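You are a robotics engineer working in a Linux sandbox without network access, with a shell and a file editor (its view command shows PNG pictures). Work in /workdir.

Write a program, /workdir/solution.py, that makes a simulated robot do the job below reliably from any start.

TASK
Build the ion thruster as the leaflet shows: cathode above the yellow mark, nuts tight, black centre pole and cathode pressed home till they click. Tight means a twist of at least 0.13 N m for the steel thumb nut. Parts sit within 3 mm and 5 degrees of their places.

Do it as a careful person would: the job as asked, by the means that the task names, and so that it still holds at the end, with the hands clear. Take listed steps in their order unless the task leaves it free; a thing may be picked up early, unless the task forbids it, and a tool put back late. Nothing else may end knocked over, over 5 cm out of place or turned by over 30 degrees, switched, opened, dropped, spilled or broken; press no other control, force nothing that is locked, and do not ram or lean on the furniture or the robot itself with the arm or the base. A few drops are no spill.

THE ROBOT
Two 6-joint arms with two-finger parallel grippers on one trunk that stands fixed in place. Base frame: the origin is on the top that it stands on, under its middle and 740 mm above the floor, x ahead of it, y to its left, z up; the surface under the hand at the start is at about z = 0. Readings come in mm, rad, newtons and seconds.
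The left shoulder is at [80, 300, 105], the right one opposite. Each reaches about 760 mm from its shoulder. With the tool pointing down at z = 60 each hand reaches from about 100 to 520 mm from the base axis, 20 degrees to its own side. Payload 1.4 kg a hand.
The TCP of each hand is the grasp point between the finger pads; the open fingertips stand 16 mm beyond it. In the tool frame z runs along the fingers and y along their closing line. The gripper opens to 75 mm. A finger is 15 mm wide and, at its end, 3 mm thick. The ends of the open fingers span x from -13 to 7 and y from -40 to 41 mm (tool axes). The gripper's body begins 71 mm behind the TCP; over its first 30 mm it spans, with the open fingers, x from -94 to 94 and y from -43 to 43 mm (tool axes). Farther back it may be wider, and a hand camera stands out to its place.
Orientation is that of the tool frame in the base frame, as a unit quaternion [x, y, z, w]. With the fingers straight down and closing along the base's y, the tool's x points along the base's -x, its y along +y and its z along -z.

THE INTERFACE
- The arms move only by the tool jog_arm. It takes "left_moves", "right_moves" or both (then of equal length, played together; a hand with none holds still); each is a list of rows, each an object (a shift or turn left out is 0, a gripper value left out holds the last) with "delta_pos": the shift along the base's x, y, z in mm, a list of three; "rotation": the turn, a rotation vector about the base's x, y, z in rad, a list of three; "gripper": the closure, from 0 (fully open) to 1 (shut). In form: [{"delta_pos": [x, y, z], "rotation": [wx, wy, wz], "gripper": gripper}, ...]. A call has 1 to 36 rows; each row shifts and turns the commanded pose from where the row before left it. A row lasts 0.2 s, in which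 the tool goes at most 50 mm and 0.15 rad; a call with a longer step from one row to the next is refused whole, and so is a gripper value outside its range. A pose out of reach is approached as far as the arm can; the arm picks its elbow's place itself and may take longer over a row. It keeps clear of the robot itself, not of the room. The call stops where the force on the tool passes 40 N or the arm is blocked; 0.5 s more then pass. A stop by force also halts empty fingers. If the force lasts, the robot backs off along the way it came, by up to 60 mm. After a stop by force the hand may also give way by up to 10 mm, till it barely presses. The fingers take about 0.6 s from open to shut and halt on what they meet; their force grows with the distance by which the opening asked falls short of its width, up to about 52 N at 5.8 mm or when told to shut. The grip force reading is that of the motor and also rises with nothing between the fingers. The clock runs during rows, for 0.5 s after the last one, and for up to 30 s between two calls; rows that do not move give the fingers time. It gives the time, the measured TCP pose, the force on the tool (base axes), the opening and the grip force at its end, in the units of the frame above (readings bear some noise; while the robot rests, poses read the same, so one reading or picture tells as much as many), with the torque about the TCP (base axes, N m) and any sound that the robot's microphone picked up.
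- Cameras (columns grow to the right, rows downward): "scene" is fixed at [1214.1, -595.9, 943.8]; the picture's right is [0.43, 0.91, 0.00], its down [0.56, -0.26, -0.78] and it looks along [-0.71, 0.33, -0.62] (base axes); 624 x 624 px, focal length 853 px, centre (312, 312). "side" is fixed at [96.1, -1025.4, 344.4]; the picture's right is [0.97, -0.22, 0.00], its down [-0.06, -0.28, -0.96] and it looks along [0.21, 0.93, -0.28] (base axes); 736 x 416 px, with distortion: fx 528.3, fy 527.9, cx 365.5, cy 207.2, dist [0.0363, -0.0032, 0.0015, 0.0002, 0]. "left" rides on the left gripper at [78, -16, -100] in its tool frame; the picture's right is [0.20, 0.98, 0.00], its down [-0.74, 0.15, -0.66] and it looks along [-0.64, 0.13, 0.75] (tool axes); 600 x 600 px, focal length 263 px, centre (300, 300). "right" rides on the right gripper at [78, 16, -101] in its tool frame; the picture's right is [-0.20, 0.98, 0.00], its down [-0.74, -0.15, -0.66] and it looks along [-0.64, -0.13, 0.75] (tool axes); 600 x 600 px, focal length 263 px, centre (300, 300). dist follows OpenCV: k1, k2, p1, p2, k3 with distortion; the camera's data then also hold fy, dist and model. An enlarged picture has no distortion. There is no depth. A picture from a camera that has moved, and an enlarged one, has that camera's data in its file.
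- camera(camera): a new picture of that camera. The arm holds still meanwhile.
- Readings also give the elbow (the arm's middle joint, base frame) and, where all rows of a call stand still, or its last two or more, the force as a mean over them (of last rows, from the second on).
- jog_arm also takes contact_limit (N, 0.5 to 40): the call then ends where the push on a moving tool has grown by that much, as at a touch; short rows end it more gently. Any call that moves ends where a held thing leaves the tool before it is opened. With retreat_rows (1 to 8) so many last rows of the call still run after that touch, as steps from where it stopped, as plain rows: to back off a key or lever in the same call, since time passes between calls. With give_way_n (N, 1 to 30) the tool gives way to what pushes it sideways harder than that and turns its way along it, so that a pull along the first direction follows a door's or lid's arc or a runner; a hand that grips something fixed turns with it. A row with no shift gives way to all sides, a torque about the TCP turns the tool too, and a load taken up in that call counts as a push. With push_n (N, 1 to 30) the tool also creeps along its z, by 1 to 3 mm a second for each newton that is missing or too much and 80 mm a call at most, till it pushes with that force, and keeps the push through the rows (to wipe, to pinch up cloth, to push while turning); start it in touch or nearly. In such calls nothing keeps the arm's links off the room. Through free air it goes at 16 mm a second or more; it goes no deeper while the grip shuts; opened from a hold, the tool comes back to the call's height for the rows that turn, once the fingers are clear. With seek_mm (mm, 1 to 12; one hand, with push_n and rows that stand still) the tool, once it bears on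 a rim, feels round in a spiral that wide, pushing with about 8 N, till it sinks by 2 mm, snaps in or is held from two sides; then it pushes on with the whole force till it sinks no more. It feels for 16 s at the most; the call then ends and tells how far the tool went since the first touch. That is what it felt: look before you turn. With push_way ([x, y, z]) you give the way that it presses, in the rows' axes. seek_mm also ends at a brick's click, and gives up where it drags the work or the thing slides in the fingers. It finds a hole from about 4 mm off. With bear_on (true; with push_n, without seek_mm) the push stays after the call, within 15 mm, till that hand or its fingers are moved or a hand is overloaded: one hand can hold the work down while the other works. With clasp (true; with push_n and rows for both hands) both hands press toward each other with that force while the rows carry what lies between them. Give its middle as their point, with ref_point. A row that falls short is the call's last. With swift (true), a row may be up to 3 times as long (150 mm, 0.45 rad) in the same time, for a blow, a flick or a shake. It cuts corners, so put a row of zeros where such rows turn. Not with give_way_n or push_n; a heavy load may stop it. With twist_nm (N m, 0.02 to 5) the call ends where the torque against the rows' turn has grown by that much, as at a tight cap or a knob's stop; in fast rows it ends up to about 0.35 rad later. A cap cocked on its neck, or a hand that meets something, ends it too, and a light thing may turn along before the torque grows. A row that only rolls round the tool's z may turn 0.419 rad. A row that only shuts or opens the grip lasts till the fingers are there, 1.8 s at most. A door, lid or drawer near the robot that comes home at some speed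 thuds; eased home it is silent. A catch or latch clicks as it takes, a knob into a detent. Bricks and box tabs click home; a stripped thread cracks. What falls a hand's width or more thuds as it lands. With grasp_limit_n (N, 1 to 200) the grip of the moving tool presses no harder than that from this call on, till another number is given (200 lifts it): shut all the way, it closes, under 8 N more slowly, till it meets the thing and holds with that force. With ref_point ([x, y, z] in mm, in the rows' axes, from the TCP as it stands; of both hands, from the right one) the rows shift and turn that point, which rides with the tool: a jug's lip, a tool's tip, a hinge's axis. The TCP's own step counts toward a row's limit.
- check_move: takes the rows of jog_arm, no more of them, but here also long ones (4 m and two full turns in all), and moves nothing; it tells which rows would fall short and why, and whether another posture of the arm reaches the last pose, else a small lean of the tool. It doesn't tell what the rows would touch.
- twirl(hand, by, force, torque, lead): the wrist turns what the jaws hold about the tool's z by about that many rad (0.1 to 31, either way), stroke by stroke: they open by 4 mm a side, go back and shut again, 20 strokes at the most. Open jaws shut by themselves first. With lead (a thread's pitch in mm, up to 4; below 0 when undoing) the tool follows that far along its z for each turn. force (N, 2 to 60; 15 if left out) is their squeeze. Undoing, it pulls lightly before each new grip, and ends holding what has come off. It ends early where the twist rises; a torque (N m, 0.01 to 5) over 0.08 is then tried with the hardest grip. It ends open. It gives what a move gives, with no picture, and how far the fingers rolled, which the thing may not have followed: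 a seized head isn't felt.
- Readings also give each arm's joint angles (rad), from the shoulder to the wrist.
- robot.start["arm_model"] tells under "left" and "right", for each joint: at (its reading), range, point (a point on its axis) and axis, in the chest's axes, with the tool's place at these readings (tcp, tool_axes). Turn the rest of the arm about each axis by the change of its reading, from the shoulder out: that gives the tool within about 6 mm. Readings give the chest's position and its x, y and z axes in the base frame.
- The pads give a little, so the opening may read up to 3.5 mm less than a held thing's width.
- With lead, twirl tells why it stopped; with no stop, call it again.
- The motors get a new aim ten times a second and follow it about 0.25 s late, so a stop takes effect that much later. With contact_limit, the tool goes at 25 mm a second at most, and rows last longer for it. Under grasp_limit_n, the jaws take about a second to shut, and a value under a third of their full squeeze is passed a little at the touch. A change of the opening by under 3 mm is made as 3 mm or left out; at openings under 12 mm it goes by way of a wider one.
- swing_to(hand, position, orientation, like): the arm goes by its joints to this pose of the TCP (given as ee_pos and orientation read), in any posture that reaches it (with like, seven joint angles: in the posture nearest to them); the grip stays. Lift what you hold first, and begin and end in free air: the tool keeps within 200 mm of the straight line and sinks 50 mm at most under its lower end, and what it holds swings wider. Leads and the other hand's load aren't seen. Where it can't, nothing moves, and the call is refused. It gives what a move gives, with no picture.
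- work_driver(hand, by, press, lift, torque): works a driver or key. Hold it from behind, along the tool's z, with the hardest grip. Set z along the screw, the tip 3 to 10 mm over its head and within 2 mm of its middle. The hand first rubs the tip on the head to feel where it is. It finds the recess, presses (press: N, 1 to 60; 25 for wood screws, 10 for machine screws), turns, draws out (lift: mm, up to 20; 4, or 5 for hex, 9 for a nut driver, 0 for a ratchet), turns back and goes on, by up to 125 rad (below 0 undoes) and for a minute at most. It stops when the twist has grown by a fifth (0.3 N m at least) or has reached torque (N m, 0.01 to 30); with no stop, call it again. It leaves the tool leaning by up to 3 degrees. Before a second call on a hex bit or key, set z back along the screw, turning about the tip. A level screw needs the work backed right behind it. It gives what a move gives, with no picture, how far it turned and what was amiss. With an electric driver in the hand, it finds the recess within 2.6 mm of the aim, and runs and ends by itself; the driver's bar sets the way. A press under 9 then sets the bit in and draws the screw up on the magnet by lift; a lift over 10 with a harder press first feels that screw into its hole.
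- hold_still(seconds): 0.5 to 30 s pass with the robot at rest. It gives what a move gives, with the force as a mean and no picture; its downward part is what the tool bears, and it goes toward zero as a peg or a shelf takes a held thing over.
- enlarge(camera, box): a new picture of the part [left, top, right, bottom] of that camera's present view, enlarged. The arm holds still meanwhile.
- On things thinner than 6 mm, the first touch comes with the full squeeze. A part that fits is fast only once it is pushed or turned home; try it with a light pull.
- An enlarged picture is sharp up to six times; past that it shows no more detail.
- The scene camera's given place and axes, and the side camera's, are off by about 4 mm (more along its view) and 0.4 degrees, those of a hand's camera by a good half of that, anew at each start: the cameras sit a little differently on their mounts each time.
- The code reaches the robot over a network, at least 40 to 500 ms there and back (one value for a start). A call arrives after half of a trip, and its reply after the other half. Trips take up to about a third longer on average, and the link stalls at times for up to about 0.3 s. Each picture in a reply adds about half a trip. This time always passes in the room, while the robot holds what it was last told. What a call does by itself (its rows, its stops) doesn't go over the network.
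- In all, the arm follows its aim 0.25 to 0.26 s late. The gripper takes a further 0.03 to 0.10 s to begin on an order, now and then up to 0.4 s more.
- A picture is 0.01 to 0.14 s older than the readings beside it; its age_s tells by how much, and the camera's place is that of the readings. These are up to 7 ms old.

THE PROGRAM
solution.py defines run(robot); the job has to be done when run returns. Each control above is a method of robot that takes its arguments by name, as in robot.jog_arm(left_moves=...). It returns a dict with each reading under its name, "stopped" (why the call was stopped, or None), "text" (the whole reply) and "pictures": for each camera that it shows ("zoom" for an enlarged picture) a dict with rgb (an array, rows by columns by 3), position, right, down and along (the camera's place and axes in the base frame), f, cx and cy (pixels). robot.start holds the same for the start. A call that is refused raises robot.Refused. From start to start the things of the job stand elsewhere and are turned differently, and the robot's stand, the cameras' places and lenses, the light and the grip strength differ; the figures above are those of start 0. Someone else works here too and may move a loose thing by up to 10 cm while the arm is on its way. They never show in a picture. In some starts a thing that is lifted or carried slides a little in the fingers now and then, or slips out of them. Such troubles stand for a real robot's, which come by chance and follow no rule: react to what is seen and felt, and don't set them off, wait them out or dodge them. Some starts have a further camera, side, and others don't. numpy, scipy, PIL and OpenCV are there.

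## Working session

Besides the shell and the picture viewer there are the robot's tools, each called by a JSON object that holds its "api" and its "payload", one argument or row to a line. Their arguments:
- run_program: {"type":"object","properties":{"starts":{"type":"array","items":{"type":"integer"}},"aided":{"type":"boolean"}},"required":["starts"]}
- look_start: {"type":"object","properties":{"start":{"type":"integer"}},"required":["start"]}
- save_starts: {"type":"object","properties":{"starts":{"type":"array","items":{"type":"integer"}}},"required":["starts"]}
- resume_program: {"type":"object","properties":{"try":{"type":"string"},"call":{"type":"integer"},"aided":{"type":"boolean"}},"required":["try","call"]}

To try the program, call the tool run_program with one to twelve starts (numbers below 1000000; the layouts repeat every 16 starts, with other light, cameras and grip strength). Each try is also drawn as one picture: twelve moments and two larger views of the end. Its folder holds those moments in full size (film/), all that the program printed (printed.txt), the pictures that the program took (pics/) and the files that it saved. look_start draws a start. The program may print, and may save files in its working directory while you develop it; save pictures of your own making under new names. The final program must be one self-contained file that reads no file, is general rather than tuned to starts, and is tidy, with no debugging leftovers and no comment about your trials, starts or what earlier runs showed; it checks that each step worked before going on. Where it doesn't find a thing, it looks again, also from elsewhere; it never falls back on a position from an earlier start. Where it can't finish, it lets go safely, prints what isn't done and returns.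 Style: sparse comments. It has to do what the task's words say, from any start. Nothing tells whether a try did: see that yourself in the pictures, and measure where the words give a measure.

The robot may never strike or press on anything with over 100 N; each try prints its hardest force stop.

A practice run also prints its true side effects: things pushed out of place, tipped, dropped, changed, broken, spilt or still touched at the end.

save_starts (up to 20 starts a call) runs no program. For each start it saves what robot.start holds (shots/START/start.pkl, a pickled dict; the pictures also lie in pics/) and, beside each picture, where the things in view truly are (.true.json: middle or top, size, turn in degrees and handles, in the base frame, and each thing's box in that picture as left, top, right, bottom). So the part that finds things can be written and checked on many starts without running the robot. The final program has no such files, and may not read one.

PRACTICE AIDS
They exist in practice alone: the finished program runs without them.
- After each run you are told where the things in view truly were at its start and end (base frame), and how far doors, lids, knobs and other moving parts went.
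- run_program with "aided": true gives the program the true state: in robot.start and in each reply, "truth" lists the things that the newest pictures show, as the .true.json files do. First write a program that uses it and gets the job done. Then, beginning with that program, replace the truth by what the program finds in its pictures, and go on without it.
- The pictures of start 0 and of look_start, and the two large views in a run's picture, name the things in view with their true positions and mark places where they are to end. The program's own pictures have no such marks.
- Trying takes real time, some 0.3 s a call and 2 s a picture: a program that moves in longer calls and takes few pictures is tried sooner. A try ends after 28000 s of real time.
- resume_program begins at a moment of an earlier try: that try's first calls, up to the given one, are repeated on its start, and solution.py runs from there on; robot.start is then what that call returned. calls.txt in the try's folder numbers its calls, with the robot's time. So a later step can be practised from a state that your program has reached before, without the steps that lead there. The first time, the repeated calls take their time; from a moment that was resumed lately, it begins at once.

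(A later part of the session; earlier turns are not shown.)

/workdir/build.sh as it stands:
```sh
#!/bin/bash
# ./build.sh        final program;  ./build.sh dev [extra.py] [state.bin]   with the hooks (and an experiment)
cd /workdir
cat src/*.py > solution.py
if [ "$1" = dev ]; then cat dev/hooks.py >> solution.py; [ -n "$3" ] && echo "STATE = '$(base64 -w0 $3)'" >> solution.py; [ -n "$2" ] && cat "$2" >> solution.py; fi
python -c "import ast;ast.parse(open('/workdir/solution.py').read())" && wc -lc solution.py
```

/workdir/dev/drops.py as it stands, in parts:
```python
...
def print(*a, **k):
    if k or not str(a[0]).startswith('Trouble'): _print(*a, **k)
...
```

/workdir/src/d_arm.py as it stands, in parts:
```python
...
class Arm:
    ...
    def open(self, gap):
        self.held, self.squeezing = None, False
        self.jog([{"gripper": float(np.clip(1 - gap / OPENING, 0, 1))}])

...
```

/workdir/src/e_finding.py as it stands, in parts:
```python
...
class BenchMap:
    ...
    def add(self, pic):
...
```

```bash
cd /workdir && ls dev runs runs/025* && cat dev/tr.sh dev/dbg.sh dev/drops.py dev/full.py dev/hooks.py; python -c "import pyflakes" 
```

```text
dev:
R.pkl
V.pkl
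V2.pkl
V3.pkl
V_centre pole.pkl
V_thumb nut.pkl
Vc.pkl
axes.pkl
ba0.py
bias.py
cat.py
cath.py
cath2.py
cdet.py
cmp.py
coildim.py
core0.py
dbg.sh
det.py
det2.py
det3.py
det4.py
dim5.py
drop.py
drops.py
e
e1.py
e2.py
e3.py
e4.py
ed.py
err1.py
err2.py
err3.py
err4.py
exp1.py
exp2.py
exp3.py
exp4.py
exp5.py
exp_base.py
exp_drop.py
fing1.py
fing2.py
fing3.py
fixdim.py
fixdim2.py
fixdim3.py
flp.py
full.py
hooks.py
ins.py
jit.py
kin0.py
lay.py
lib.py
nutdim.py
off.py
ov.py
partdim.py
partdim2.py
partdim3.py
partdim4.py
pl.py
pl2.py
prof.py
show.py
sim.py
slips.py
surv.py
surv2.py
surv3.py
t.py
tr.sh
tum.py
why.py
why2.py

runs:
002_start3
003_start3
004_start3
005_start3
006_start3
007_start0
008_start0
008_start1
008_start11
008_start12
008_start2
008_start4
008_start6
008_start7
009_start7
010_start0
011_start0
012_start0
013_start0
014_start0
015_start0
016_start0
017_start0
018_start0
019_start0
020_start1
020_start2
020_start3
021_start1
021_start10
021_start11
021_start12
021_start15
021_start2
021_start4
021_start5
021_start6
021_start7
021_start8
021_start9
022_start0
022_start11
022_start13
022_start14
022_start15
022_start3
022_start4
022_start5
022_start8
022_start9
023_start0
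023_start1
023_start11
023_start12
023_start2
023_start4
023_start6
023_start9
024_start0
024_start1
024_start10
024_start12
024_start13
024_start14
024_start15
024_start3
024_start5
024_start6
024_start7
024_start8
025_start1
025_start11
025_start13
025_start15
025_start2
025_start3
025_start4
025_start6
025_start8
025_start9

runs/025_start1:
calls.txt
debug.txt
film
film.png
log.pkl
ov
ov_0003.jpg
ov_0005.jpg
ov_0008.jpg
ov_0010.jpg
ov_0014.jpg
ov_0016.jpg
ov_0018.jpg
ov_0021.jpg
ov_0023.jpg
ov_0025.jpg
ov_0027.jpg
ov_0029.jpg
ov_0030.jpg
ov_0031.jpg
ov_0032.jpg
ov_0033.jpg
ov_0034.jpg
ov_0035.jpg
ov_0036.jpg
ov_0037.jpg
ov_0039.jpg
ov_0043.jpg
ov_0051.jpg
ov_0053.jpg
ov_0054.jpg
ov_0056.jpg
ov_0058.jpg
ov_0059.jpg
ov_0060.jpg
ov_0061.jpg
ov_0063.jpg
ov_0065.jpg
ov_0067.jpg
ov_0069.jpg
ov_0076.jpg
ov_0078.jpg
ov_0079.jpg
ov_0080.jpg
ov_0082.jpg
ov_0084.jpg
ov_0086.jpg
ov_0088.jpg
ov_0089.jpg
ov_0091.jpg
ov_0093.jpg
ov_0095.jpg
ov_0100.jpg
ov_0103.jpg
ov_0107.jpg
ov_0113.jpg
ov_0116.jpg
ov_0117.jpg
ov_0120.jpg
ov_0122.jpg
ov_0128.jpg
ov_0129.jpg
ov_0132.jpg
ov_0134.jpg
ov_0136.jpg
ov_0138.jpg
ov_0144.jpg
ov_0149.jpg
ov_0151.jpg
ov_0157.jpg
ov_0158.jpg
ov_0161.jpg
ov_0167.jpg
ov_0170.jpg
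ov_0173.jpg
ov_0175.jpg
ov_0180.jpg
ov_0181.jpg
ov_0184.jpg
ov_0189.jpg
ov_0194.jpg
ov_0196.jpg
ov_0202.jpg
ov_0203.jpg
ov_0206.jpg
ov_0208.jpg
ov_0212.jpg
ov_0215.jpg
ov_0217.jpg
ov_0224.jpg
ov_0227.jpg
ov_0230.jpg
ov_0232.jpg
ov_0238.jpg
ov_0239.jpg
ov_0242.jpg
ov_0244.jpg
ov_0246.jpg
ov_0252.jpg
ov_0258.jpg
ov_0260.jpg
ov_0265.jpg
ov_0266.jpg
ov_0270.jpg
ov_0275.jpg
ov_0280.jpg
ov_0284.jpg
ov_0289.jpg
ov_0290.jpg
ov_0293.jpg
ov_0298.jpg
ov_0303.jpg
ov_0305.jpg
ov_0311.jpg
ov_0312.jpg
ov_0315.jpg
ov_0320.jpg
ov_0323.jpg
ov_0326.jpg
ov_0328.jpg
ov_0335.jpg
ov_0346.jpg
ov_0348.jpg
ov_0353.jpg
ov_0354.jpg
ov_0357.jpg
ov_0363.jpg
ov_0366.jpg
ov_0367.jpg
ov_0368.jpg
ov_0371.jpg
ov_0373.jpg
ov_0381.jpg
ov_0383.jpg
ov_0384.jpg
ov_0385.jpg
ov_0387.jpg
ov_0390.jpg
ov_0391.jpg
ov_0394.jpg
ov_0396.jpg
ov_0401.jpg
ov_0402.jpg
ov_0405.jpg
ov_0407.jpg
ov_0409.jpg
ov_0414.jpg
ov_0418.jpg
pics
printed.txt
solution.py
state_113_survey.bin
state_144_s1.bin
state_167_s2.bin
state_189_s3.bin
state_224_s4.bin
state_252_s5.bin
state_275_s6.bin
state_298_s7.bin
state_320_s8.bin
state_363_s9.bin

runs/025_start11:
calls.txt
debug.txt
film
film.png
log.pkl
ov
ov_0003.jpg
ov_0005.jpg
ov_0008.jpg
ov_0010.jpg
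ov_0012.jpg
ov_0014.jpg
ov_0016.jpg
ov_0019.jpg
ov_0021.jpg
ov_0023.jpg
ov_0025.jpg
ov_0027.jpg
ov_0028.jpg
ov_0029.jpg
ov_0030.jpg
ov_0031.jpg
ov_0032.jpg
ov_0033.jpg
ov_0034.jpg
ov_0035.jpg
ov_0037.jpg
ov_0039.jpg
ov_0040.jpg
ov_0041.jpg
ov_0043.jpg
ov_0045.jpg
ov_0053.jpg
ov_0055.jpg
ov_0057.jpg
ov_0060.jpg
ov_0062.jpg
ov_0063.jpg
ov_0065.jpg
ov_0068.jpg
ov_0070.jpg
ov_0071.jpg
ov_0072.jpg
ov_0080.jpg
ov_0085.jpg
ov_0086.jpg
ov_0091.jpg
ov_0093.jpg
ov_0094.jpg
ov_0101.jpg
ov_0103.jpg
ov_0112.jpg
ov_0114.jpg
ov_0123.jpg
ov_0125.jpg
ov_0134.jpg
ov_0140.jpg
ov_0145.jpg
ov_0147.jpg
ov_0153.jpg
ov_0168.jpg
ov_0169.jpg
ov_0170.jpg
ov_0173.jpg
ov_0176.jpg
ov_0181.jpg
ov_0183.jpg
ov_0190.jpg
ov_0201.jpg
ov_0203.jpg
ov_0209.jpg
ov_0210.jpg
ov_0213.jpg
ov_0215.jpg
ov_0220.jpg
ov_0225.jpg
ov_0227.jpg
ov_0238.jpg
ov_0241.jpg
ov_0242.jpg
ov_0247.jpg
ov_0249.jpg
ov_0256.jpg
ov_0264.jpg
ov_0265.jpg
ov_0266.jpg
ov_0271.jpg
ov_0273.jpg
ov_0280.jpg
ov_0281.jpg
ov_0294.jpg
ov_0296.jpg
ov_0303.jpg
ov_0315.jpg
ov_0317.jpg
ov_0322.jpg
ov_0323.jpg
ov_0326.jpg
ov_0328.jpg
ov_0330.jpg
ov_0332.jpg
ov_0337.jpg
ov_0340.jpg
ov_0343.jpg
ov_0345.jpg
ov_0351.jpg
ov_0352.jpg
ov_0355.jpg
ov_0359.jpg
ov_0362.jpg
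ov_0365.jpg
ov_0367.jpg
ov_0380.jpg
ov_0385.jpg
ov_0387.jpg
ov_0393.jpg
ov_0401.jpg
ov_0404.jpg
ov_0406.jpg
ov_0411.jpg
ov_0412.jpg
ov_0423.jpg
ov_0425.jpg
ov_0430.jpg
ov_0431.jpg
ov_0434.jpg
ov_0438.jpg
ov_0442.jpg
ov_0444.jpg
ov_0450.jpg
ov_0455.jpg
ov_0457.jpg
ov_0463.jpg
ov_0464.jpg
ov_0467.jpg
ov_0469.jpg
ov_0474.jpg
ov_0477.jpg
ov_0481.jpg
ov_0483.jpg
ov_0489.jpg
ov_0490.jpg
ov_0493.jpg
ov_0495.jpg
ov_0500.jpg
ov_0506.jpg
ov_0509.jpg
ov_0515.jpg
ov_0516.jpg
ov_0519.jpg
ov_0524.jpg
ov_0529.jpg
ov_0532.jpg
ov_0537.jpg
ov_0538.jpg
ov_0541.jpg
ov_0546.jpg
ov_0551.jpg
ov_0553.jpg
ov_0559.jpg
ov_0560.jpg
ov_0563.jpg
ov_0565.jpg
ov_0570.jpg
ov_0573.jpg
ov_0576.jpg
ov_0578.jpg
ov_0584.jpg
ov_0585.jpg
ov_0588.jpg
ov_0590.jpg
ov_0594.jpg
ov_0598.jpg
pics
printed.txt
solution.py
state_220_s1.bin
state_337_s2.bin
state_359_s3.bin
state_450_s4.bin
state_474_s5.bin
state_500_s6.bin
state_524_s7.bin
state_546_s8.bin
state_570_s9.bin
state_80_survey.bin

runs/025_start13:
calls.txt
debug.txt
film
film.png
log.pkl
ov
ov_0003.jpg
ov_0005.jpg
ov_0008.jpg
ov_0010.jpg
ov_0012.jpg
ov_0014.jpg
ov_0017.jpg
ov_0020.jpg
ov_0022.jpg
ov_0024.jpg
ov_0026.jpg
ov_0028.jpg
ov_0029.jpg
ov_0030.jpg
ov_0031.jpg
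ov_0032.jpg
ov_0033.jpg
ov_0035.jpg
ov_0037.jpg
ov_0038.jpg
ov_0039.jpg
ov_0042.jpg
ov_0045.jpg
ov_0046.jpg
ov_0047.jpg
ov_0050.jpg
ov_0051.jpg
ov_0055.jpg
ov_0058.jpg
ov_0060.jpg
ov_0061.jpg
ov_0063.jpg
ov_0065.jpg
ov_0066.jpg
ov_0067.jpg
ov_0070.jpg
ov_0076.jpg
ov_0080.jpg
ov_0082.jpg
ov_0083.jpg
ov_0089.jpg
ov_0097.jpg
ov_0101.jpg
ov_0104.jpg
ov_0105.jpg
ov_0108.jpg
ov_0110.jpg
ov_0120.jpg
ov_0122.jpg
ov_0125.jpg
ov_0128.jpg
ov_0130.jpg
ov_0135.jpg
ov_0137.jpg
ov_0151.jpg
ov_0153.jpg
ov_0159.jpg
ov_0160.jpg
ov_0163.jpg
ov_0165.jpg
ov_0167.jpg
ov_0173.jpg
ov_0176.jpg
ov_0179.jpg
ov_0181.jpg
ov_0186.jpg
ov_0187.jpg
ov_0190.jpg
ov_0195.jpg
ov_0201.jpg
ov_0203.jpg
ov_0208.jpg
ov_0209.jpg
ov_0212.jpg
ov_0214.jpg
ov_0218.jpg
ov_0223.jpg
ov_0225.jpg
ov_0237.jpg
ov_0239.jpg
ov_0240.jpg
ov_0242.jpg
ov_0247.jpg
ov_0249.jpg
ov_0258.jpg
ov_0260.jpg
ov_0266.jpg
ov_0268.jpg
ov_0274.jpg
ov_0275.jpg
ov_0286.jpg
ov_0288.jpg
ov_0294.jpg
ov_0295.jpg
ov_0309.jpg
ov_0311.jpg
ov_0317.jpg
ov_0318.jpg
ov_0321.jpg
ov_0325.jpg
ov_0328.jpg
ov_0330.jpg
ov_0336.jpg
ov_0339.jpg
ov_0342.jpg
ov_0345.jpg
ov_0351.jpg
ov_0352.jpg
ov_0355.jpg
ov_0357.jpg
ov_0360.jpg
ov_0365.jpg
ov_0369.jpg
ov_0372.jpg
ov_0374.jpg
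ov_0379.jpg
ov_0380.jpg
ov_0391.jpg
ov_0393.jpg
ov_0398.jpg
ov_0399.jpg
ov_0402.jpg
ov_0404.jpg
ov_0406.jpg
ov_0411.jpg
ov_0415.jpg
ov_0418.jpg
ov_0420.jpg
ov_0426.jpg
ov_0427.jpg
ov_0430.jpg
ov_0435.jpg
ov_0438.jpg
ov_0441.jpg
ov_0443.jpg
ov_0449.jpg
ov_0450.jpg
ov_0462.jpg
ov_0464.jpg
ov_0469.jpg
ov_0470.jpg
ov_0473.jpg
ov_0475.jpg
ov_0477.jpg
ov_0482.jpg
ov_0487.jpg
ov_0489.jpg
ov_0495.jpg
ov_0496.jpg
ov_0499.jpg
ov_0501.jpg
ov_0503.jpg
ov_0508.jpg
ov_0511.jpg
ov_0512.jpg
ov_0513.jpg
ov_0514.jpg
ov_0517.jpg
ov_0519.jpg
ov_0524.jpg
ov_0525.jpg
ov_0528.jpg
ov_0530.jpg
ov_0535.jpg
ov_0538.jpg
pics
printed.txt
solution.py
state_101_survey.bin
state_173_s1.bin
state_195_s2.bin
state_218_s3.bin
state_336_s4.bin
state_365_s5.bin
state_411_s6.bin
state_435_s7.bin
state_482_s8.bin
state_508_s9.bin

runs/025_start15:
calls.txt
debug.txt
film
film.png
log.pkl
ov
ov_0003.jpg
ov_0005.jpg
ov_0008.jpg
ov_0010.jpg
ov_0012.jpg
ov_0014.jpg
ov_0016.jpg
ov_0019.jpg
ov_0021.jpg
ov_0023.jpg
ov_0025.jpg
ov_0027.jpg
ov_0028.jpg
ov_0029.jpg
ov_0030.jpg
ov_0031.jpg
ov_0032.jpg
ov_0033.jpg
ov_0034.jpg
ov_0036.jpg
ov_0038.jpg
ov_0047.jpg
ov_0049.jpg
ov_0051.jpg
ov_0053.jpg
ov_0055.jpg
ov_0057.jpg
ov_0059.jpg
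ov_0060.jpg
ov_0062.jpg
ov_0064.jpg
ov_0066.jpg
ov_0074.jpg
ov_0077.jpg
ov_0080.jpg
ov_0082.jpg
ov_0092.jpg
ov_0094.jpg
ov_0095.jpg
ov_0097.jpg
ov_0101.jpg
ov_0102.jpg
ov_0105.jpg
ov_0108.jpg
ov_0113.jpg
ov_0124.jpg
ov_0126.jpg
ov_0132.jpg
ov_0144.jpg
ov_0146.jpg
ov_0156.jpg
ov_0159.jpg
ov_0162.jpg
ov_0164.jpg
ov_0172.jpg
ov_0174.jpg
ov_0184.jpg
ov_0185.jpg
ov_0190.jpg
ov_0195.jpg
ov_0197.jpg
ov_0207.jpg
ov_0212.jpg
ov_0214.jpg
ov_0220.jpg
ov_0231.jpg
ov_0233.jpg
ov_0239.jpg
ov_0240.jpg
ov_0243.jpg
ov_0245.jpg
ov_0247.jpg
ov_0249.jpg
ov_0251.jpg
ov_0257.jpg
ov_0260.jpg
ov_0264.jpg
ov_0266.jpg
ov_0275.jpg
ov_0277.jpg
ov_0278.jpg
ov_0281.jpg
ov_0282.jpg
ov_0286.jpg
ov_0288.jpg
ov_0293.jpg
ov_0294.jpg
ov_0297.jpg
ov_0299.jpg
ov_0301.jpg
ov_0306.jpg
ov_0311.jpg
ov_0313.jpg
ov_0318.jpg
ov_0319.jpg
ov_0322.jpg
ov_0324.jpg
ov_0328.jpg
ov_0331.jpg
ov_0335.jpg
ov_0337.jpg
ov_0342.jpg
ov_0343.jpg
ov_0347.jpg
ov_0351.jpg
ov_0355.jpg
ov_0357.jpg
ov_0363.jpg
ov_0366.jpg
ov_0367.jpg
ov_0368.jpg
ov_0371.jpg
ov_0373.jpg
ov_0378.jpg
ov_0379.jpg
ov_0382.jpg
ov_0384.jpg
ov_0386.jpg
ov_0388.jpg
ov_0393.jpg
ov_0398.jpg
ov_0400.jpg
ov_0410.jpg
ov_0412.jpg
ov_0418.jpg
ov_0421.jpg
ov_0426.jpg
ov_0427.jpg
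ov_0430.jpg
ov_0432.jpg
ov_0437.jpg
ov_0443.jpg
ov_0446.jpg
ov_0453.jpg
ov_0454.jpg
ov_0458.jpg
ov_0463.jpg
ov_0468.jpg
ov_0470.jpg
ov_0479.jpg
ov_0482.jpg
ov_0487.jpg
ov_0489.jpg
ov_0496.jpg
ov_0512.jpg
ov_0514.jpg
ov_0519.jpg
ov_0520.jpg
ov_0523.jpg
ov_0525.jpg
ov_0530.jpg
ov_0536.jpg
ov_0538.jpg
ov_0544.jpg
ov_0545.jpg
ov_0548.jpg
ov_0553.jpg
ov_0558.jpg
ov_0560.jpg
ov_0570.jpg
ov_0573.jpg
ov_0574.jpg
ov_0575.jpg
ov_0577.jpg
ov_0578.jpg
ov_0579.jpg
ov_0580.jpg
ov_0581.jpg
ov_0583.jpg
ov_0584.jpg
ov_0587.jpg
ov_0588.jpg
ov_0589.jpg
ov_0590.jpg
ov_0591.jpg
ov_0594.jpg
ov_0595.jpg
ov_0596.jpg
ov_0597.jpg
ov_0601.jpg
ov_0602.jpg
ov_0603.jpg
ov_0604.jpg
ov_0605.jpg
ov_0607.jpg
ov_0608.jpg
ov_0609.jpg
ov_0610.jpg
ov_0611.jpg
ov_0613.jpg
ov_0614.jpg
ov_0615.jpg
ov_0616.jpg
ov_0619.jpg
ov_0621.jpg
ov_0623.jpg
ov_0625.jpg
ov_0627.jpg
ov_0628.jpg
ov_0632.jpg
ov_0635.jpg
ov_0642.jpg
ov_0643.jpg
ov_0645.jpg
ov_0649.jpg
ov_0653.jpg
ov_0654.jpg
ov_0660.jpg
ov_0663.jpg
ov_0665.jpg
ov_0667.jpg
ov_0668.jpg
ov_0669.jpg
ov_0672.jpg
ov_0673.jpg
ov_0675.jpg
ov_0676.jpg
ov_0677.jpg
ov_0680.jpg
ov_0681.jpg
ov_0682.jpg
ov_0683.jpg
ov_0684.jpg
ov_0687.jpg
ov_0688.jpg
ov_0689.jpg
ov_0690.jpg
ov_0691.jpg
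ov_0693.jpg
ov_0694.jpg
ov_0697.jpg
ov_0700.jpg
ov_0702.jpg
ov_0703.jpg
ov_0705.jpg
ov_0706.jpg
ov_0707.jpg
ov_0708.jpg
ov_0709.jpg
ov_0711.jpg
ov_0713.jpg
ov_0714.jpg
ov_0715.jpg
ov_0717.jpg
ov_0718.jpg
ov_0719.jpg
ov_0720.jpg
ov_0721.jpg
ov_0723.jpg
ov_0724.jpg
ov_0725.jpg
ov_0726.jpg
ov_0730.jpg
ov_0733.jpg
ov_0734.jpg
ov_0735.jpg
ov_0738.jpg
ov_0739.jpg
ov_0740.jpg
ov_0741.jpg
ov_0744.jpg
ov_0745.jpg
ov_0746.jpg
ov_0750.jpg
ov_0751.jpg
ov_0752.jpg
ov_0755.jpg
ov_0757.jpg
ov_0762.jpg
ov_0763.jpg
ov_0766.jpg
ov_0770.jpg
ov_0774.jpg
pics
printed.txt
solution.py
state_257_s1.bin
state_306_s2.bin
state_328_s3.bin
state_363_s4.bin
state_393_s5.bin
state_437_s6.bin
state_463_s7.bin
state_530_s8.bin
state_553_s9.bin
state_74_survey.bin

runs/025_start2:
calls.txt
debug.txt
film
film.png
log.pkl
ov
ov_0003.jpg
ov_0005.jpg
ov_0008.jpg
ov_0010.jpg
ov_0012.jpg
ov_0014.jpg
ov_0017.jpg
ov_0020.jpg
ov_0022.jpg
ov_0024.jpg
ov_0028.jpg
ov_0029.jpg
ov_0030.jpg
ov_0031.jpg
ov_0032.jpg
ov_0033.jpg
ov_0047.jpg
ov_0048.jpg
ov_0049.jpg
ov_0051.jpg
ov_0054.jpg
ov_0056.jpg
ov_0057.jpg
ov_0058.jpg
ov_0060.jpg
ov_0062.jpg
ov_0063.jpg
ov_0065.jpg
ov_0069.jpg
ov_0074.jpg
ov_0077.jpg
ov_0080.jpg
ov_0082.jpg
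ov_0088.jpg
ov_0089.jpg
ov_0092.jpg
ov_0098.jpg
ov_0101.jpg
ov_0104.jpg
ov_0107.jpg
ov_0112.jpg
ov_0113.jpg
ov_0116.jpg
ov_0118.jpg
ov_0124.jpg
ov_0131.jpg
ov_0133.jpg
ov_0139.jpg
ov_0140.jpg
ov_0143.jpg
ov_0145.jpg
ov_0149.jpg
ov_0152.jpg
ov_0155.jpg
ov_0157.jpg
ov_0167.jpg
ov_0168.jpg
ov_0171.jpg
ov_0174.jpg
ov_0176.jpg
ov_0182.jpg
ov_0183.jpg
ov_0186.jpg
ov_0188.jpg
ov_0192.jpg
ov_0196.jpg
ov_0198.jpg
ov_0204.jpg
ov_0209.jpg
ov_0211.jpg
ov_0217.jpg
ov_0218.jpg
ov_0222.jpg
ov_0224.jpg
ov_0229.jpg
ov_0234.jpg
ov_0237.jpg
ov_0243.jpg
ov_0244.jpg
ov_0248.jpg
ov_0250.jpg
ov_0252.jpg
ov_0257.jpg
ov_0263.jpg
ov_0265.jpg
ov_0271.jpg
ov_0272.jpg
ov_0275.jpg
ov_0278.jpg
ov_0283.jpg
ov_0289.jpg
ov_0292.jpg
ov_0298.jpg
ov_0299.jpg
ov_0302.jpg
ov_0304.jpg
ov_0306.jpg
ov_0308.jpg
ov_0314.jpg
ov_0319.jpg
ov_0322.jpg
ov_0332.jpg
ov_0333.jpg
ov_0339.jpg
ov_0343.jpg
ov_0350.jpg
ov_0362.jpg
ov_0364.jpg
ov_0370.jpg
ov_0371.jpg
ov_0374.jpg
ov_0376.jpg
ov_0378.jpg
ov_0380.jpg
ov_0385.jpg
ov_0388.jpg
ov_0389.jpg
ov_0390.jpg
ov_0393.jpg
ov_0395.jpg
ov_0400.jpg
ov_0401.jpg
ov_0404.jpg
ov_0406.jpg
ov_0411.jpg
ov_0415.jpg
pics
printed.txt
solution.py
state_124_s2.bin
state_149_s3.bin
state_204_s4.bin
state_229_s5.bin
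state_257_s6.bin
state_283_s7.bin
state_314_s8.bin
state_385_s9.bin
state_74_survey.bin
state_98_s1.bin

runs/025_start3:
calls.txt
debug.txt
film
film.png
log.pkl
ov
ov_0003.jpg
ov_0005.jpg
ov_0008.jpg
ov_0010.jpg
ov_0012.jpg
ov_0017.jpg
ov_0021.jpg
ov_0023.jpg
ov_0025.jpg
ov_0027.jpg
ov_0029.jpg
ov_0030.jpg
ov_0031.jpg
ov_0032.jpg
ov_0033.jpg
ov_0034.jpg
ov_0035.jpg
ov_0037.jpg
ov_0039.jpg
ov_0042.jpg
ov_0043.jpg
ov_0044.jpg
ov_0045.jpg
ov_0050.jpg
ov_0053.jpg
ov_0055.jpg
ov_0057.jpg
ov_0058.jpg
ov_0060.jpg
ov_0064.jpg
ov_0065.jpg
ov_0066.jpg
ov_0086.jpg
ov_0092.jpg
ov_0096.jpg
ov_0099.jpg
ov_0101.jpg
ov_0109.jpg
ov_0111.jpg
ov_0114.jpg
ov_0117.jpg
ov_0119.jpg
ov_0127.jpg
ov_0141.jpg
ov_0143.jpg
ov_0144.jpg
ov_0146.jpg
ov_0149.jpg
ov_0154.jpg
ov_0156.jpg
ov_0163.jpg
ov_0164.jpg
ov_0174.jpg
ov_0177.jpg
ov_0179.jpg
ov_0184.jpg
ov_0185.jpg
ov_0189.jpg
ov_0194.jpg
ov_0197.jpg
ov_0201.jpg
ov_0203.jpg
ov_0217.jpg
ov_0219.jpg
ov_0222.jpg
ov_0225.jpg
ov_0227.jpg
ov_0236.jpg
ov_0238.jpg
ov_0240.jpg
ov_0243.jpg
ov_0244.jpg
ov_0246.jpg
ov_0247.jpg
ov_0250.jpg
ov_0251.jpg
ov_0253.jpg
ov_0257.jpg
ov_0258.jpg
ov_0259.jpg
ov_0263.jpg
ov_0264.jpg
ov_0268.jpg
ov_0271.jpg
ov_0272.jpg
ov_0274.jpg
ov_0275.jpg
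ov_0277.jpg
ov_0278.jpg
ov_0281.jpg
ov_0285.jpg
ov_0292.jpg
ov_0293.jpg
ov_0297.jpg
ov_0302.jpg
ov_0303.jpg
ov_0305.jpg
ov_0308.jpg
ov_0311.jpg
ov_0313.jpg
ov_0317.jpg
ov_0322.jpg
ov_0323.jpg
ov_0325.jpg
ov_0327.jpg
ov_0328.jpg
ov_0330.jpg
ov_0333.jpg
ov_0336.jpg
ov_0338.jpg
pics
printed.txt
solution.py
state_194_s1.bin
state_92_survey.bin

runs/025_start4:
calls.txt
debug.txt
film
film.png
log.pkl
ov
ov_0003.jpg
ov_0005.jpg
ov_0008.jpg
ov_0010.jpg
ov_0012.jpg
ov_0014.jpg
< truncated lines 1276-1545 >
..._0386.jpg
ov_0391.jpg
ov_0400.jpg
ov_0410.jpg
ov_0413.jpg
ov_0419.jpg
ov_0420.jpg
ov_0423.jpg
ov_0425.jpg
ov_0427.jpg
ov_0429.jpg
ov_0431.jpg
ov_0435.jpg
ov_0438.jpg
ov_0440.jpg
ov_0446.jpg
ov_0449.jpg
ov_0450.jpg
ov_0453.jpg
ov_0456.jpg
ov_0462.jpg
ov_0463.jpg
ov_0466.jpg
ov_0471.jpg
ov_0474.jpg
ov_0478.jpg
ov_0480.jpg
ov_0485.jpg
ov_0486.jpg
ov_0489.jpg
ov_0494.jpg
ov_0500.jpg
ov_0502.jpg
ov_0508.jpg
ov_0509.jpg
ov_0513.jpg
ov_0515.jpg
ov_0517.jpg
ov_0522.jpg
ov_0528.jpg
ov_0530.jpg
ov_0538.jpg
ov_0539.jpg
ov_0542.jpg
ov_0544.jpg
ov_0550.jpg
ov_0555.jpg
ov_0557.jpg
ov_0563.jpg
ov_0564.jpg
ov_0567.jpg
ov_0569.jpg
ov_0574.jpg
ov_0577.jpg
ov_0578.jpg
ov_0581.jpg
ov_0582.jpg
ov_0587.jpg
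ov_0589.jpg
ov_0590.jpg
ov_0594.jpg
ov_0595.jpg
ov_0596.jpg
ov_0597.jpg
ov_0600.jpg
ov_0604.jpg
ov_0613.jpg
ov_0615.jpg
ov_0617.jpg
ov_0618.jpg
ov_0619.jpg
ov_0624.jpg
ov_0627.jpg
ov_0629.jpg
ov_0638.jpg
ov_0640.jpg
ov_0641.jpg
ov_0643.jpg
ov_0644.jpg
ov_0645.jpg
ov_0646.jpg
ov_0647.jpg
ov_0649.jpg
ov_0650.jpg
ov_0651.jpg
ov_0652.jpg
ov_0653.jpg
ov_0655.jpg
ov_0661.jpg
ov_0663.jpg
ov_0668.jpg
ov_0678.jpg
ov_0679.jpg
ov_0682.jpg
ov_0684.jpg
ov_0689.jpg
ov_0690.jpg
ov_0693.jpg
ov_0695.jpg
ov_0700.jpg
ov_0704.jpg
pics
printed.txt
solution.py
state_136_survey.bin
state_204_s1.bin
state_226_s2.bin
state_266_s3.bin
state_446_s4.bin
state_471_s5.bin
state_494_s6.bin
state_522_s7.bin
state_550_s8.bin
state_574_s9.bin

runs/025_start8:
calls.txt
debug.txt
film
film.png
log.pkl
ov
ov_0003.jpg
ov_0005.jpg
ov_0008.jpg
ov_0010.jpg
ov_0012.jpg
ov_0016.jpg
ov_0020.jpg
ov_0022.jpg
ov_0024.jpg
ov_0026.jpg
ov_0028.jpg
ov_0029.jpg
ov_0030.jpg
ov_0031.jpg
ov_0032.jpg
ov_0033.jpg
ov_0035.jpg
ov_0037.jpg
ov_0038.jpg
ov_0041.jpg
ov_0042.jpg
ov_0043.jpg
ov_0044.jpg
ov_0052.jpg
ov_0054.jpg
ov_0055.jpg
ov_0057.jpg
ov_0059.jpg
ov_0060.jpg
ov_0063.jpg
ov_0085.jpg
ov_0090.jpg
ov_0099.jpg
ov_0103.jpg
ov_0105.jpg
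ov_0106.jpg
ov_0108.jpg
ov_0110.jpg
ov_0111.jpg
ov_0114.jpg
ov_0136.jpg
ov_0137.jpg
ov_0143.jpg
ov_0145.jpg
ov_0146.jpg
ov_0149.jpg
ov_0152.jpg
ov_0154.jpg
ov_0162.jpg
ov_0165.jpg
ov_0170.jpg
ov_0172.jpg
ov_0178.jpg
ov_0190.jpg
ov_0192.jpg
ov_0197.jpg
ov_0198.jpg
ov_0202.jpg
ov_0205.jpg
ov_0207.jpg
ov_0213.jpg
ov_0216.jpg
ov_0219.jpg
ov_0221.jpg
ov_0226.jpg
ov_0227.jpg
ov_0230.jpg
ov_0232.jpg
ov_0238.jpg
ov_0243.jpg
ov_0246.jpg
ov_0252.jpg
ov_0253.jpg
ov_0256.jpg
ov_0258.jpg
ov_0262.jpg
ov_0267.jpg
ov_0269.jpg
ov_0274.jpg
ov_0275.jpg
ov_0278.jpg
ov_0280.jpg
ov_0284.jpg
ov_0287.jpg
ov_0289.jpg
ov_0295.jpg
ov_0300.jpg
ov_0302.jpg
ov_0308.jpg
ov_0309.jpg
ov_0312.jpg
ov_0314.jpg
ov_0316.jpg
ov_0318.jpg
ov_0324.jpg
ov_0331.jpg
ov_0333.jpg
ov_0341.jpg
ov_0342.jpg
ov_0345.jpg
ov_0347.jpg
ov_0349.jpg
ov_0354.jpg
ov_0359.jpg
ov_0361.jpg
ov_0370.jpg
ov_0373.jpg
ov_0377.jpg
ov_0380.jpg
ov_0382.jpg
ov_0387.jpg
ov_0388.jpg
ov_0398.jpg
ov_0400.jpg
ov_0406.jpg
ov_0407.jpg
ov_0410.jpg
ov_0412.jpg
ov_0414.jpg
ov_0419.jpg
ov_0423.jpg
ov_0426.jpg
ov_0428.jpg
ov_0435.jpg
ov_0436.jpg
ov_0439.jpg
ov_0445.jpg
ov_0452.jpg
ov_0454.jpg
ov_0460.jpg
ov_0461.jpg
ov_0464.jpg
ov_0469.jpg
ov_0472.jpg
ov_0473.jpg
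ov_0474.jpg
ov_0478.jpg
ov_0481.jpg
ov_0486.jpg
ov_0487.jpg
ov_0490.jpg
ov_0492.jpg
ov_0497.jpg
ov_0501.jpg
pics
printed.txt
solution.py
state_146_survey.bin
state_213_s1.bin
state_238_s2.bin
state_262_s3.bin
state_295_s4.bin
state_324_s5.bin
state_354_s6.bin
state_419_s7.bin
state_445_s8.bin
state_469_s9.bin

runs/025_start9:
calls.txt
debug.txt
film
film.png
log.pkl
ov
ov_0003.jpg
ov_0005.jpg
ov_0008.jpg
ov_0010.jpg
ov_0012.jpg
ov_0015.jpg
ov_0017.jpg
ov_0020.jpg
ov_0022.jpg
ov_0024.jpg
ov_0026.jpg
ov_0028.jpg
ov_0029.jpg
ov_0030.jpg
ov_0031.jpg
ov_0032.jpg
ov_0033.jpg
ov_0034.jpg
ov_0035.jpg
ov_0036.jpg
ov_0038.jpg
ov_0040.jpg
ov_0042.jpg
ov_0044.jpg
ov_0045.jpg
ov_0050.jpg
ov_0054.jpg
ov_0056.jpg
ov_0057.jpg
ov_0059.jpg
ov_0061.jpg
ov_0062.jpg
ov_0064.jpg
ov_0066.jpg
ov_0067.jpg
ov_0083.jpg
ov_0087.jpg
ov_0090.jpg
ov_0091.jpg
ov_0095.jpg
ov_0097.jpg
ov_0098.jpg
ov_0099.jpg
ov_0102.jpg
ov_0103.jpg
ov_0106.jpg
ov_0108.jpg
ov_0114.jpg
ov_0115.jpg
ov_0118.jpg
ov_0120.jpg
ov_0122.jpg
ov_0124.jpg
ov_0129.jpg
ov_0133.jpg
ov_0136.jpg
ov_0138.jpg
ov_0144.jpg
ov_0145.jpg
ov_0148.jpg
ov_0150.jpg
ov_0156.jpg
ov_0161.jpg
ov_0163.jpg
ov_0168.jpg
ov_0169.jpg
ov_0172.jpg
ov_0174.jpg
ov_0178.jpg
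ov_0181.jpg
ov_0184.jpg
ov_0186.jpg
ov_0191.jpg
ov_0192.jpg
ov_0195.jpg
ov_0197.jpg
ov_0201.jpg
ov_0205.jpg
ov_0207.jpg
ov_0214.jpg
ov_0219.jpg
ov_0221.jpg
ov_0231.jpg
ov_0234.jpg
ov_0240.jpg
ov_0242.jpg
ov_0251.jpg
ov_0252.jpg
ov_0263.jpg
ov_0265.jpg
ov_0274.jpg
ov_0277.jpg
ov_0283.jpg
ov_0288.jpg
ov_0298.jpg
ov_0300.jpg
ov_0302.jpg
ov_0308.jpg
ov_0313.jpg
ov_0323.jpg
ov_0325.jpg
ov_0327.jpg
ov_0333.jpg
ov_0338.jpg
ov_0348.jpg
ov_0350.jpg
ov_0352.jpg
ov_0358.jpg
ov_0363.jpg
ov_0373.jpg
ov_0375.jpg
ov_0377.jpg
ov_0383.jpg
ov_0388.jpg
pics
printed.txt
solution.py
state_129_s1.bin
state_156_s2.bin
state_178_s3.bin
state_214_s4.bin
state_83_survey.bin
#!/bin/bash
# tr.sh RUN : troubles and sounds per start
for d in $(ls -dv /workdir/runs/$1*); do echo "== $(basename $d) $(grep SAVED $d/debug.txt | tail -1 | cut -d' ' -f1-5)"; grep -E "(install|survey|recover) TROUBLE|'heard'" $d/debug.txt | sed -E "s/ +(jog_arm|hold_still).*'heard': '([a-z, ]*)'.*/ heard \2/; s/ TROUBLE//; s/ [0-9]+s\]/]/" | cut -c1-${2:-80} | tr '\n' ';'; echo; done
#!/bin/bash
# dbg.sh run from to
f=$(ls -d /workdir/runs/$1*|head -1)/debug.txt
awk -v a=${2:-0} -v b=${3:-99999} '/^\[[0-9]+ /{n=substr($1,2)+0} n>=a&&n<=b&&/^\[[0-9]+ /' $f | sed -E 's/ \{"(left|right) joints allow[^}]*\}//; s/_moves//; s/jog_arm //; s/ +/ /g; s/\[ /[/g; s/ \]/]/g; s/'"'"'//g' | cut -c1-${4:-250}
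_grasp0, _drops, _rng = Builder.grasp, {}, np.random.default_rng()
_print = print
def print(*a, **k):
    if k or not str(a[0]).startswith('Trouble'): _print(*a, **k)
def _grasp(self, arm, part, grip, stance):
    _grasp0(self, arm, part, grip, stance)
    n = _drops.get(self.done, 0)
    chance = {NUT: .4, POLE: .6, CATHODE: .4, LARGE_COIL: .15, PLATE: .15}.get(part.kind, .3) if n == 0 else 0.4 * (n == 1 and not part.upright and not part.kind.reversible and part.kind is not CATHODE)
    _drops[self.done] = 9
    if _rng.random() > chance: return
    _drops[self.done] = n + 1
    o = self.world.origin()[:3, 3]; spot = part.middle + (o - part.middle) * _rng.random() * 0.5
    lean = 0 if part.kind in (PLATE, CATHODE) else 75
    tools = np.array([shift(*spot[:2], 125) @ yaw(heading(spot - arm.base[:3, 3]) + t) @ pitch(a * DEG) @ DOWN for a in range(-lean, lean + 1, 5) for t in (_rng.uniform(-1, 1),)])
    Q = arm.joints(tools); ok = arm.margin(Q) > .05
    if ok.any(): self.travel(arm, Q[ok][np.argmin((tools[ok] @ arm.hold)[:, 2, 2])])
    part.pose = arm.tool @ arm.hold; note('DROP', _show(part), 'tilt', round(angle(part.pose[:3, 2], UP) / DEG))
    arm.open(OPENING)
    raise Lost(part, 'slipped out of the fingers')
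Builder.grasp = _grasp
def run(robot):
    try:
        if STATE: b = restore(robot, STATE); b.refused = robot.Refused
        else:
            b = Builder(Recorder(robot)); b.done = 0; b.survey(); save(b, 'survey')
        for seat in SEATS[b.done:]:
            if not b.persist(b.install, seat): break
            b.done += 1
            save(b, f's{b.done}')
        print('DONE' if b.done == 14 else 'FAILED', b.persist(b.withdraw))
    except Exception:
        note(_tb.format_exc()); print(_tb.format_exc()[-200:])


# ================================================================ DEV HOOKS
import pickle as _pk, time as _time, os as _os, sys as _sys, traceback as _tb, base64 as _b64, zlib as _zl, io as _io
np.set_printoptions(precision=2, suppress=True, linewidth=220)
_D = open('debug.txt', 'w'); _R = None; _T0 = _time.time()
def note(*a): print(f'[{_R.n if _R else 0} {_time.time() - _T0:.0f}s]', *a, file=_D, flush=True)
def _o(T): return offset(T) * [1, 1, 1, 57.3, 57.3, 57.3]


class Recorder:
    def __init__(self, robot, n=0):
        global _R
        _R = self
        self._r, self.start, self.Refused, self.n, self.shots = robot, robot.start, robot.Refused, n, 0
        self._f = open('log.pkl', 'wb')
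        self._put('start', {}, robot.start)

    def _put(self, name, args, reply):
        slim = dict(reply)
        slim['pictures'] = {k: {a: b for a, b in v.items() if a != 'rgb'} for k, v in reply.get('pictures', {}).items()}
        _pk.dump((self.n, name, args, slim), self._f); self._f.flush()

    def __getattr__(self, name):
        def call(**args):
            self.n += 1
            try: reply = getattr(self._r, name)(**args)
            except self.Refused as e:
                note('REFUSED', name, e); raise
            self._put(name, args, reply)
            if name not in ('camera', 'enlarge'):
                side = args.get('hand') or ('left' if 'left_moves' in args else 'right')
                extra = {k: v for k, v in reply.items() if not k.startswith(('left_', 'right_', 'chest')) and k not in ('text', 'time_s', 'pictures', 'truth') and v and 'allow' not in k}
                if 'stopped' in extra: extra['stopped'] = extra['stopped'].replace('; the commanded pose is now the measured one', '').replace('stopped in ', '')[:90]
                opts = {k: (len(v) if k.endswith('moves') else v) for k, v in args.items()}
                note('   ', name, opts, np.array(reply[side + '_ee_pos']), 'F', np.array(reply[side + '_force']), 'M', np.array(reply[side + '_ft_torque']), 'gap', reply[side + '_finger_gap'], reply[side + '_grasp_force'], extra or '')
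            return reply
        return call


_SHAPES = {id(k.shape): k.name for k in KINDS}
_fit0, _pic0 = fit, Arm.picture
_os.makedirs('ov', exist_ok=True)
def _picture(self, box=None):
    pic = _pic0(self, box); pic.n = _R.n; return pic
Arm.picture = _picture
def fit(pic, body, cov, blockers=(), tries=3):
    f = _fit0(pic, body, cov, blockers, tries)
    up = [_sys._getframe(i).f_code.co_name.replace('close_match', 'inspect') for i in (1, 2)]
    if 'adopt' not in up and up[0] != 'find_thruster' and '<listcomp>' not in up:
        name = _SHAPES.get(id(body.shape), 'thruster' if isinstance(body.shape, Group) else 'fingers')
        if 'recheck' not in up or f.score < SURE: note('  fit', up[1], up[0], name, f'{f.score:.2f}/{f.count}', _o(inv(body.pose) @ f.pose), 'at', f.pose[:3, 3].round(1), f'f={pic.f:.0f}')
        if 'recheck' not in up:
            if not hasattr(pic, 'ov'): pic.ov = pic.rgb.copy()
            P, D = visible_edges(pic, Body(body.shape, f.pose), blockers)
            if len(P) > 2:
                uv, t = pic.tangents(apply(f.pose, P), D @ f.pose[:3, :3].T); at, _ = edges_across(pic, uv, t, 3)
                for q, o in zip(uv, np.abs(at).min(1)): cv2.circle(pic.ov, tuple(np.round(q).astype(int)), 1, (0, 255, 0) if o < 1.1 else (255, 0, 0), -1)
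            cv2.putText(pic.ov, str(pic.n), (5, 25), 0, 0.8, (255, 255, 0), 2)
            cv2.imwrite(f'ov_{pic.n:04d}.jpg', pic.ov[..., ::-1])
    return f


def _show(v):
    if isinstance(v, Arm): return v.side
    if isinstance(v, Part): return f'{v.kind.name}@{v.middle.round()}'
    if isinstance(v, Seat): return f'seat {v.kind.name}{v.local[:3, 3]}'
    if isinstance(v, Kind): return v.name
    if isinstance(v, Site): return f'site{v.poses[0, :3, 3].round()}'
    if isinstance(v, Option): return 'opt(' + ' '.join(f'{k}={_show(x)}' for k, x in v.__dict__.items() if k not in ('pose', 'tool', 'grips')) + ')'
    if isinstance(v, np.ndarray) and v.shape == (4, 4): return str(_o(v).round(1))
    if isinstance(v, (list, tuple)): return '[' + ', '.join(_show(x) for x in v[:16]) + ']'
    if isinstance(v, (float, np.floating)): return f'{v:.2f}'
    if callable(v) or isinstance(v, Picture): return '.'
    return str(v)
def _trace(cls, *names):
    for name in names:
        def wrap(f, name=name):
            def g(self, *a, **k):
                note(name, *map(_show, a))
                try: r = f(self, *a, **k)
                except Trouble as e:
                    note(name, 'TROUBLE', e); raise
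                if r is not None: note(name, '->', _show(r))
                return r
            g.__name__ = name
            return g
        if hasattr(cls, name): setattr(cls, name, wrap(getattr(cls, name)))
_scan0 = World.scan
def _scan(self, pic):
    old, t = list(self.loose), _time.time(); _scan0(self, pic)
    note(f'scan {_time.time() - t:.1f}s', '+', [f'{_show(p)} {p.score:.2f}' for p in self.loose if p not in old], '-', [_show(p) for p in old if p not in self.loose])
World.scan = _scan
_adopt0 = World.adopt
def _adopt(self, pic, kind, g):
    old = list(self.loose); _adopt0(self, pic, kind, g)
    if pic.f > 270: note('tile', pic.n, kind.name, [f'{_show(p)} {p.score:.2f} tilt {angle(p.pose[:3, 2], UP) / DEG:.0f}' for p in self.loose if p not in old])
World.adopt = _adopt
_trace(Builder, *[n for c in (Handler, Builder) for n in c.__dict__ if not n.startswith('_') and n not in ('travel', 'cross', 'lookout', 'site', 'rests', 'sight', 'stance', 'park', 'steps', 'persist', 'descend', 'let_go')])
_trace(World, 'find_thruster'); _trace(Wrench, 'stroke'); _trace(Fitting, 'insert')
_look0 = Fitting.look
def _look(self):
    r = _look0(self); note('MISS', r, self.miss * [1, 1, 1, 57, 57, 57]); return r
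Fitting.look = _look

_GLOBALS = {n: v for n, v in globals().items() if isinstance(v, (Kind, Shape))}
_GLOBALS.update({'shape ' + k.name: k.shape for k in KINDS}); _GLOBALS.update({f'seat{i}': s for i, s in enumerate(SEATS)})
class _P(_pk.Pickler):
    def persistent_id(self, o):
        if isinstance(o, Recorder) or o is _R.Refused: return 'robot'
        if isinstance(o, Picture): return 'lens'
        if isinstance(o, (Kind, Shape, Seat)): return next((n for n, v in _GLOBALS.items() if v is o), None)
    def reducer_override(self, o):
        return (eval, (o.__name__,)) if False else NotImplemented
def save(b, tag):
    _sys.modules.setdefault(__name__, type(_sys)(__name__)).__dict__.update({k: v for k, v in globals().items() if isinstance(v, type)})
    f = _io.BytesIO(); _P(f).dump((_R.n, b, [(s.part, s.clicked) for s in SEATS])); open(f'state_{_R.n}_{tag}.bin', 'wb').write(_zl.compress(f.getvalue())); note('SAVED', _R.n, tag)
def restore(robot, blob):
    r = Recorder(robot)
    class U(_pk.Unpickler):
        def persistent_load(self, n):
            if n == 'robot': return r
            if n == 'lens': return Picture(dict(rgb=np.zeros((600, 600, 3), np.uint8), f=263.1, cx=300, cy=300, right=[1, 0, 0], down=[0, 1, 0], along=[0, 0, 1], position=[0, 0, 0]))
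            return _GLOBALS[n]
        def find_class(self, module, name):
            return globals()[name] if not module.startswith(('numpy', 'scipy', 'builtins', 'copyreg')) else super().find_class(module, name)
    r.n, b, seats = U(_io.BytesIO(_zl.decompress(_b64.b64decode(blob)))).load()
    for s, v in zip(SEATS, seats): s.part, s.clicked = v
    return b
STATE = NoneTraceback (most recent call last):
  File "<string>", line 1, in <module>
    import pyflakes
ModuleNotFoundError: No module named 'pyflakes'
```

```bash
cd /workdir && cat > dev/names.py <<'EOF'
import ast, builtins, symtable, sys, re, glob
src = ''.join(open(f).read() for f in sorted(glob.glob('/workdir/src/*.py')))
top = symtable.symtable(src, 's', 'exec')
defined = {s.get_name() for s in top.get_symbols() if s.is_assigned() or s.is_imported() or s.is_namespace()}
used = set()
def walk(t):
    for s in t.get_symbols():
        if s.is_referenced() and (s.is_global() or t is top): used.add(s.get_name())
        if t is not top and t.get_type() == 'function' and s.is_local() and not s.is_referenced() and not s.is_free() and s.get_name() not in ('_', 'self') and not s.get_name().startswith('.'):
            def inner(c, n): return any(n in k.get_identifiers() or inner(k, n) for k in c.get_children())
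            if not inner(t, s.get_name()): print('unused local', t.get_name(), s.get_name())
    for c in t.get_children(): walk(c)
walk(top)
print('undefined:', sorted(used - defined - set(dir(builtins))), 'unused:', sorted(defined - used - {'run'}))
tree = ast.parse(src)
attrs_load = {n.attr for n in ast.walk(tree) if isinstance(n, ast.Attribute) and isinstance(n.ctx, ast.Load)}
attrs_def = {n.attr for n in ast.walk(tree) if isinstance(n, ast.Attribute) and isinstance(n.ctx, ast.Store)} | {f.name for c in ast.walk(tree) if isinstance(c, ast.ClassDef) for f in c.body if isinstance(f, ast.FunctionDef)}
print('unused attrs:', sorted(a for a in attrs_def - attrs_load if not a.startswith('__')))
EOF
echo 'python dev/names.py' >> build.sh; ./build.sh; dev/tr.sh 025 70 | cut -c1-900; grep -h DROP runs/025_start{3,9}/debug.txt
```

```text
 1961 92622 solution.py
unused local box y0
unused local box y1
unused local box z0
unused local box z1
unused local rectangle step
unused local rectangle c
unused local __init__ grid
unused local hides P
unused local hides eye
unused local hides grow
unused local distance P
unused local outline eye
unused local hides P
unused local hides eye
unused local hides grow
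unused local distance P
unused local both_ends height
unused local finger_shape z
unused local finger_shape thick
unused local gripper gap
unused local bending weight
unused local zoom depth
unused local add votes
unused local floor spots
unused local spare kind
unused local between step
unused local clearance gap
unused local tipped middle
unused local exact limit
unused local grips_of sides
unused local serve arm
unused local relays goal
unused local exact limit
undefined: [] unused: ['finger_shape']
unused attrs: ['force']
== 025_start1 [363 848s] SAVED 363 s9
[220] heard snap;[378] heard thud;[378] install the thumb nut slipped out of the fingers;
== 025_start2 [385 844s] SAVED 385 s9
[163] heard thud;[163] install the centre pole slipped out of the fingers;[200] heard snap;[327] install the pole plate slipped out of the fingers;
== 025_start3 [194 443s] SAVED 194 s1
[104] install the small coil slipped out of the fingers;[124] heard thud;[124] install the small coil slipped out of the fingers;[213] heard thud;[213] install the ceramic channel slipped out of the fingers;[233] heard thud;[233] install the ceramic channel slipped out of the fingers;[264] install the ceramic channel is not where it was;[285] install the ceramic channel has moved;[293] install the ceramic channel has moved;[313] install the ceramic channel is not between the fingers;[338] install the ceramic channel is not between the fingers;
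== 025_start4 [411 896s] SAVED 411 s9
[100] heard thud, thud;[100] install the small coil slipped out of the fingers;[239] heard snap;[377] heard thud;[377] install the pole plate slipped out of the fingers;
== 025_start6 [574 1509s] SAVED 574 s9
[150] heard thud;[150] install the small coil slipped out of the fingers;[238] heard thud;[238] install the anode ring slipped out of the fingers;[279] heard thud;[279] install the centre pole slipped out of the fingers;[314] install the centre pole has moved;[331] heard thud;[331] install the centre pole slipped out of the fingers;[374] install the centre pole was not gripped;[442] heard snap;[582] install the thumb nut is not where it was;[609] heard thud;[609] install the thumb nut slipped out of the fingers;[634] heard thud;[634] install the thumb nut slipped out of the fingers;
== 025_start8 [469 1394s] SAVED 469 s9
[159] heard thud;[159] install the small coil slipped out of the fingers;[291] heard snap;[367] heard thud;[367] install the large coil slipped out of the fingers;
== 025_start9 [214 438s] SAVED 214 s4
[91] install the small coil is not where it was;[210] heard snap;[227] heard thud;[227] install the large coil slipped out of the fingers;[269] install the large coil slipped out of the fingers;[293] install the large coil was not gripped;[318] install the large coil was not gripped;[343] install the large coil was not gripped;[368] install the large coil was not gripped;[393] install the large coil was not gripped;
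== 025_start11 [570 1522s] SAVED 570 s9
[86] install the small coil is not where it was;[107] install the small coil slipped out of the fingers;[130] heard thud;[130] install the small coil slipped out of the fingers;[235] heard thud;[235] install the ceramic channel slipped out of the fingers;[375] heard thud;[375] install the centre pole slipped out of the fingers;[446] heard snap;
== 025_start13 [508 1421s] SAVED 508 s9
[115] heard thud;[115] install the small coil slipped out of the fingers;[233] heard thud;[233] install the centre pole slipped out of the fingers;[255] heard thud;[255] install the centre pole slipped out of the fingers;[332] heard snap;
== 025_start15 [553 1380s] SAVED 553 s9
[88] heard thud;[88] install the small coil slipped out of the fingers;[149] install the small coil slipped out of the fingers;[185] install the small coil is not where it was;[201] install the small coil slipped out of the fingers;[270] install the ceramic channel slipped out of the fingers;[359] heard snap;[404] install the large coil slipped out of the fingers;[476] heard thud;[476] install the large coil slipped out of the fingers;[566] heard thud;[566] install the thumb nut slipped out of the fingers;[645] install the thumb nut is not between the fingers;[654] install the thumb nut is not where it was;
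[123 288s] DROP small coil@[374.  85. 209.] tilt 64
[212 487s] DROP ceramic channel@[ 239. -208.  211.] tilt 70
[232 556s] DROP ceramic channel@[ 243. -138.  254.] tilt 159
[226 464s] DROP large coil@[313.  52. 219.] tilt 69
```

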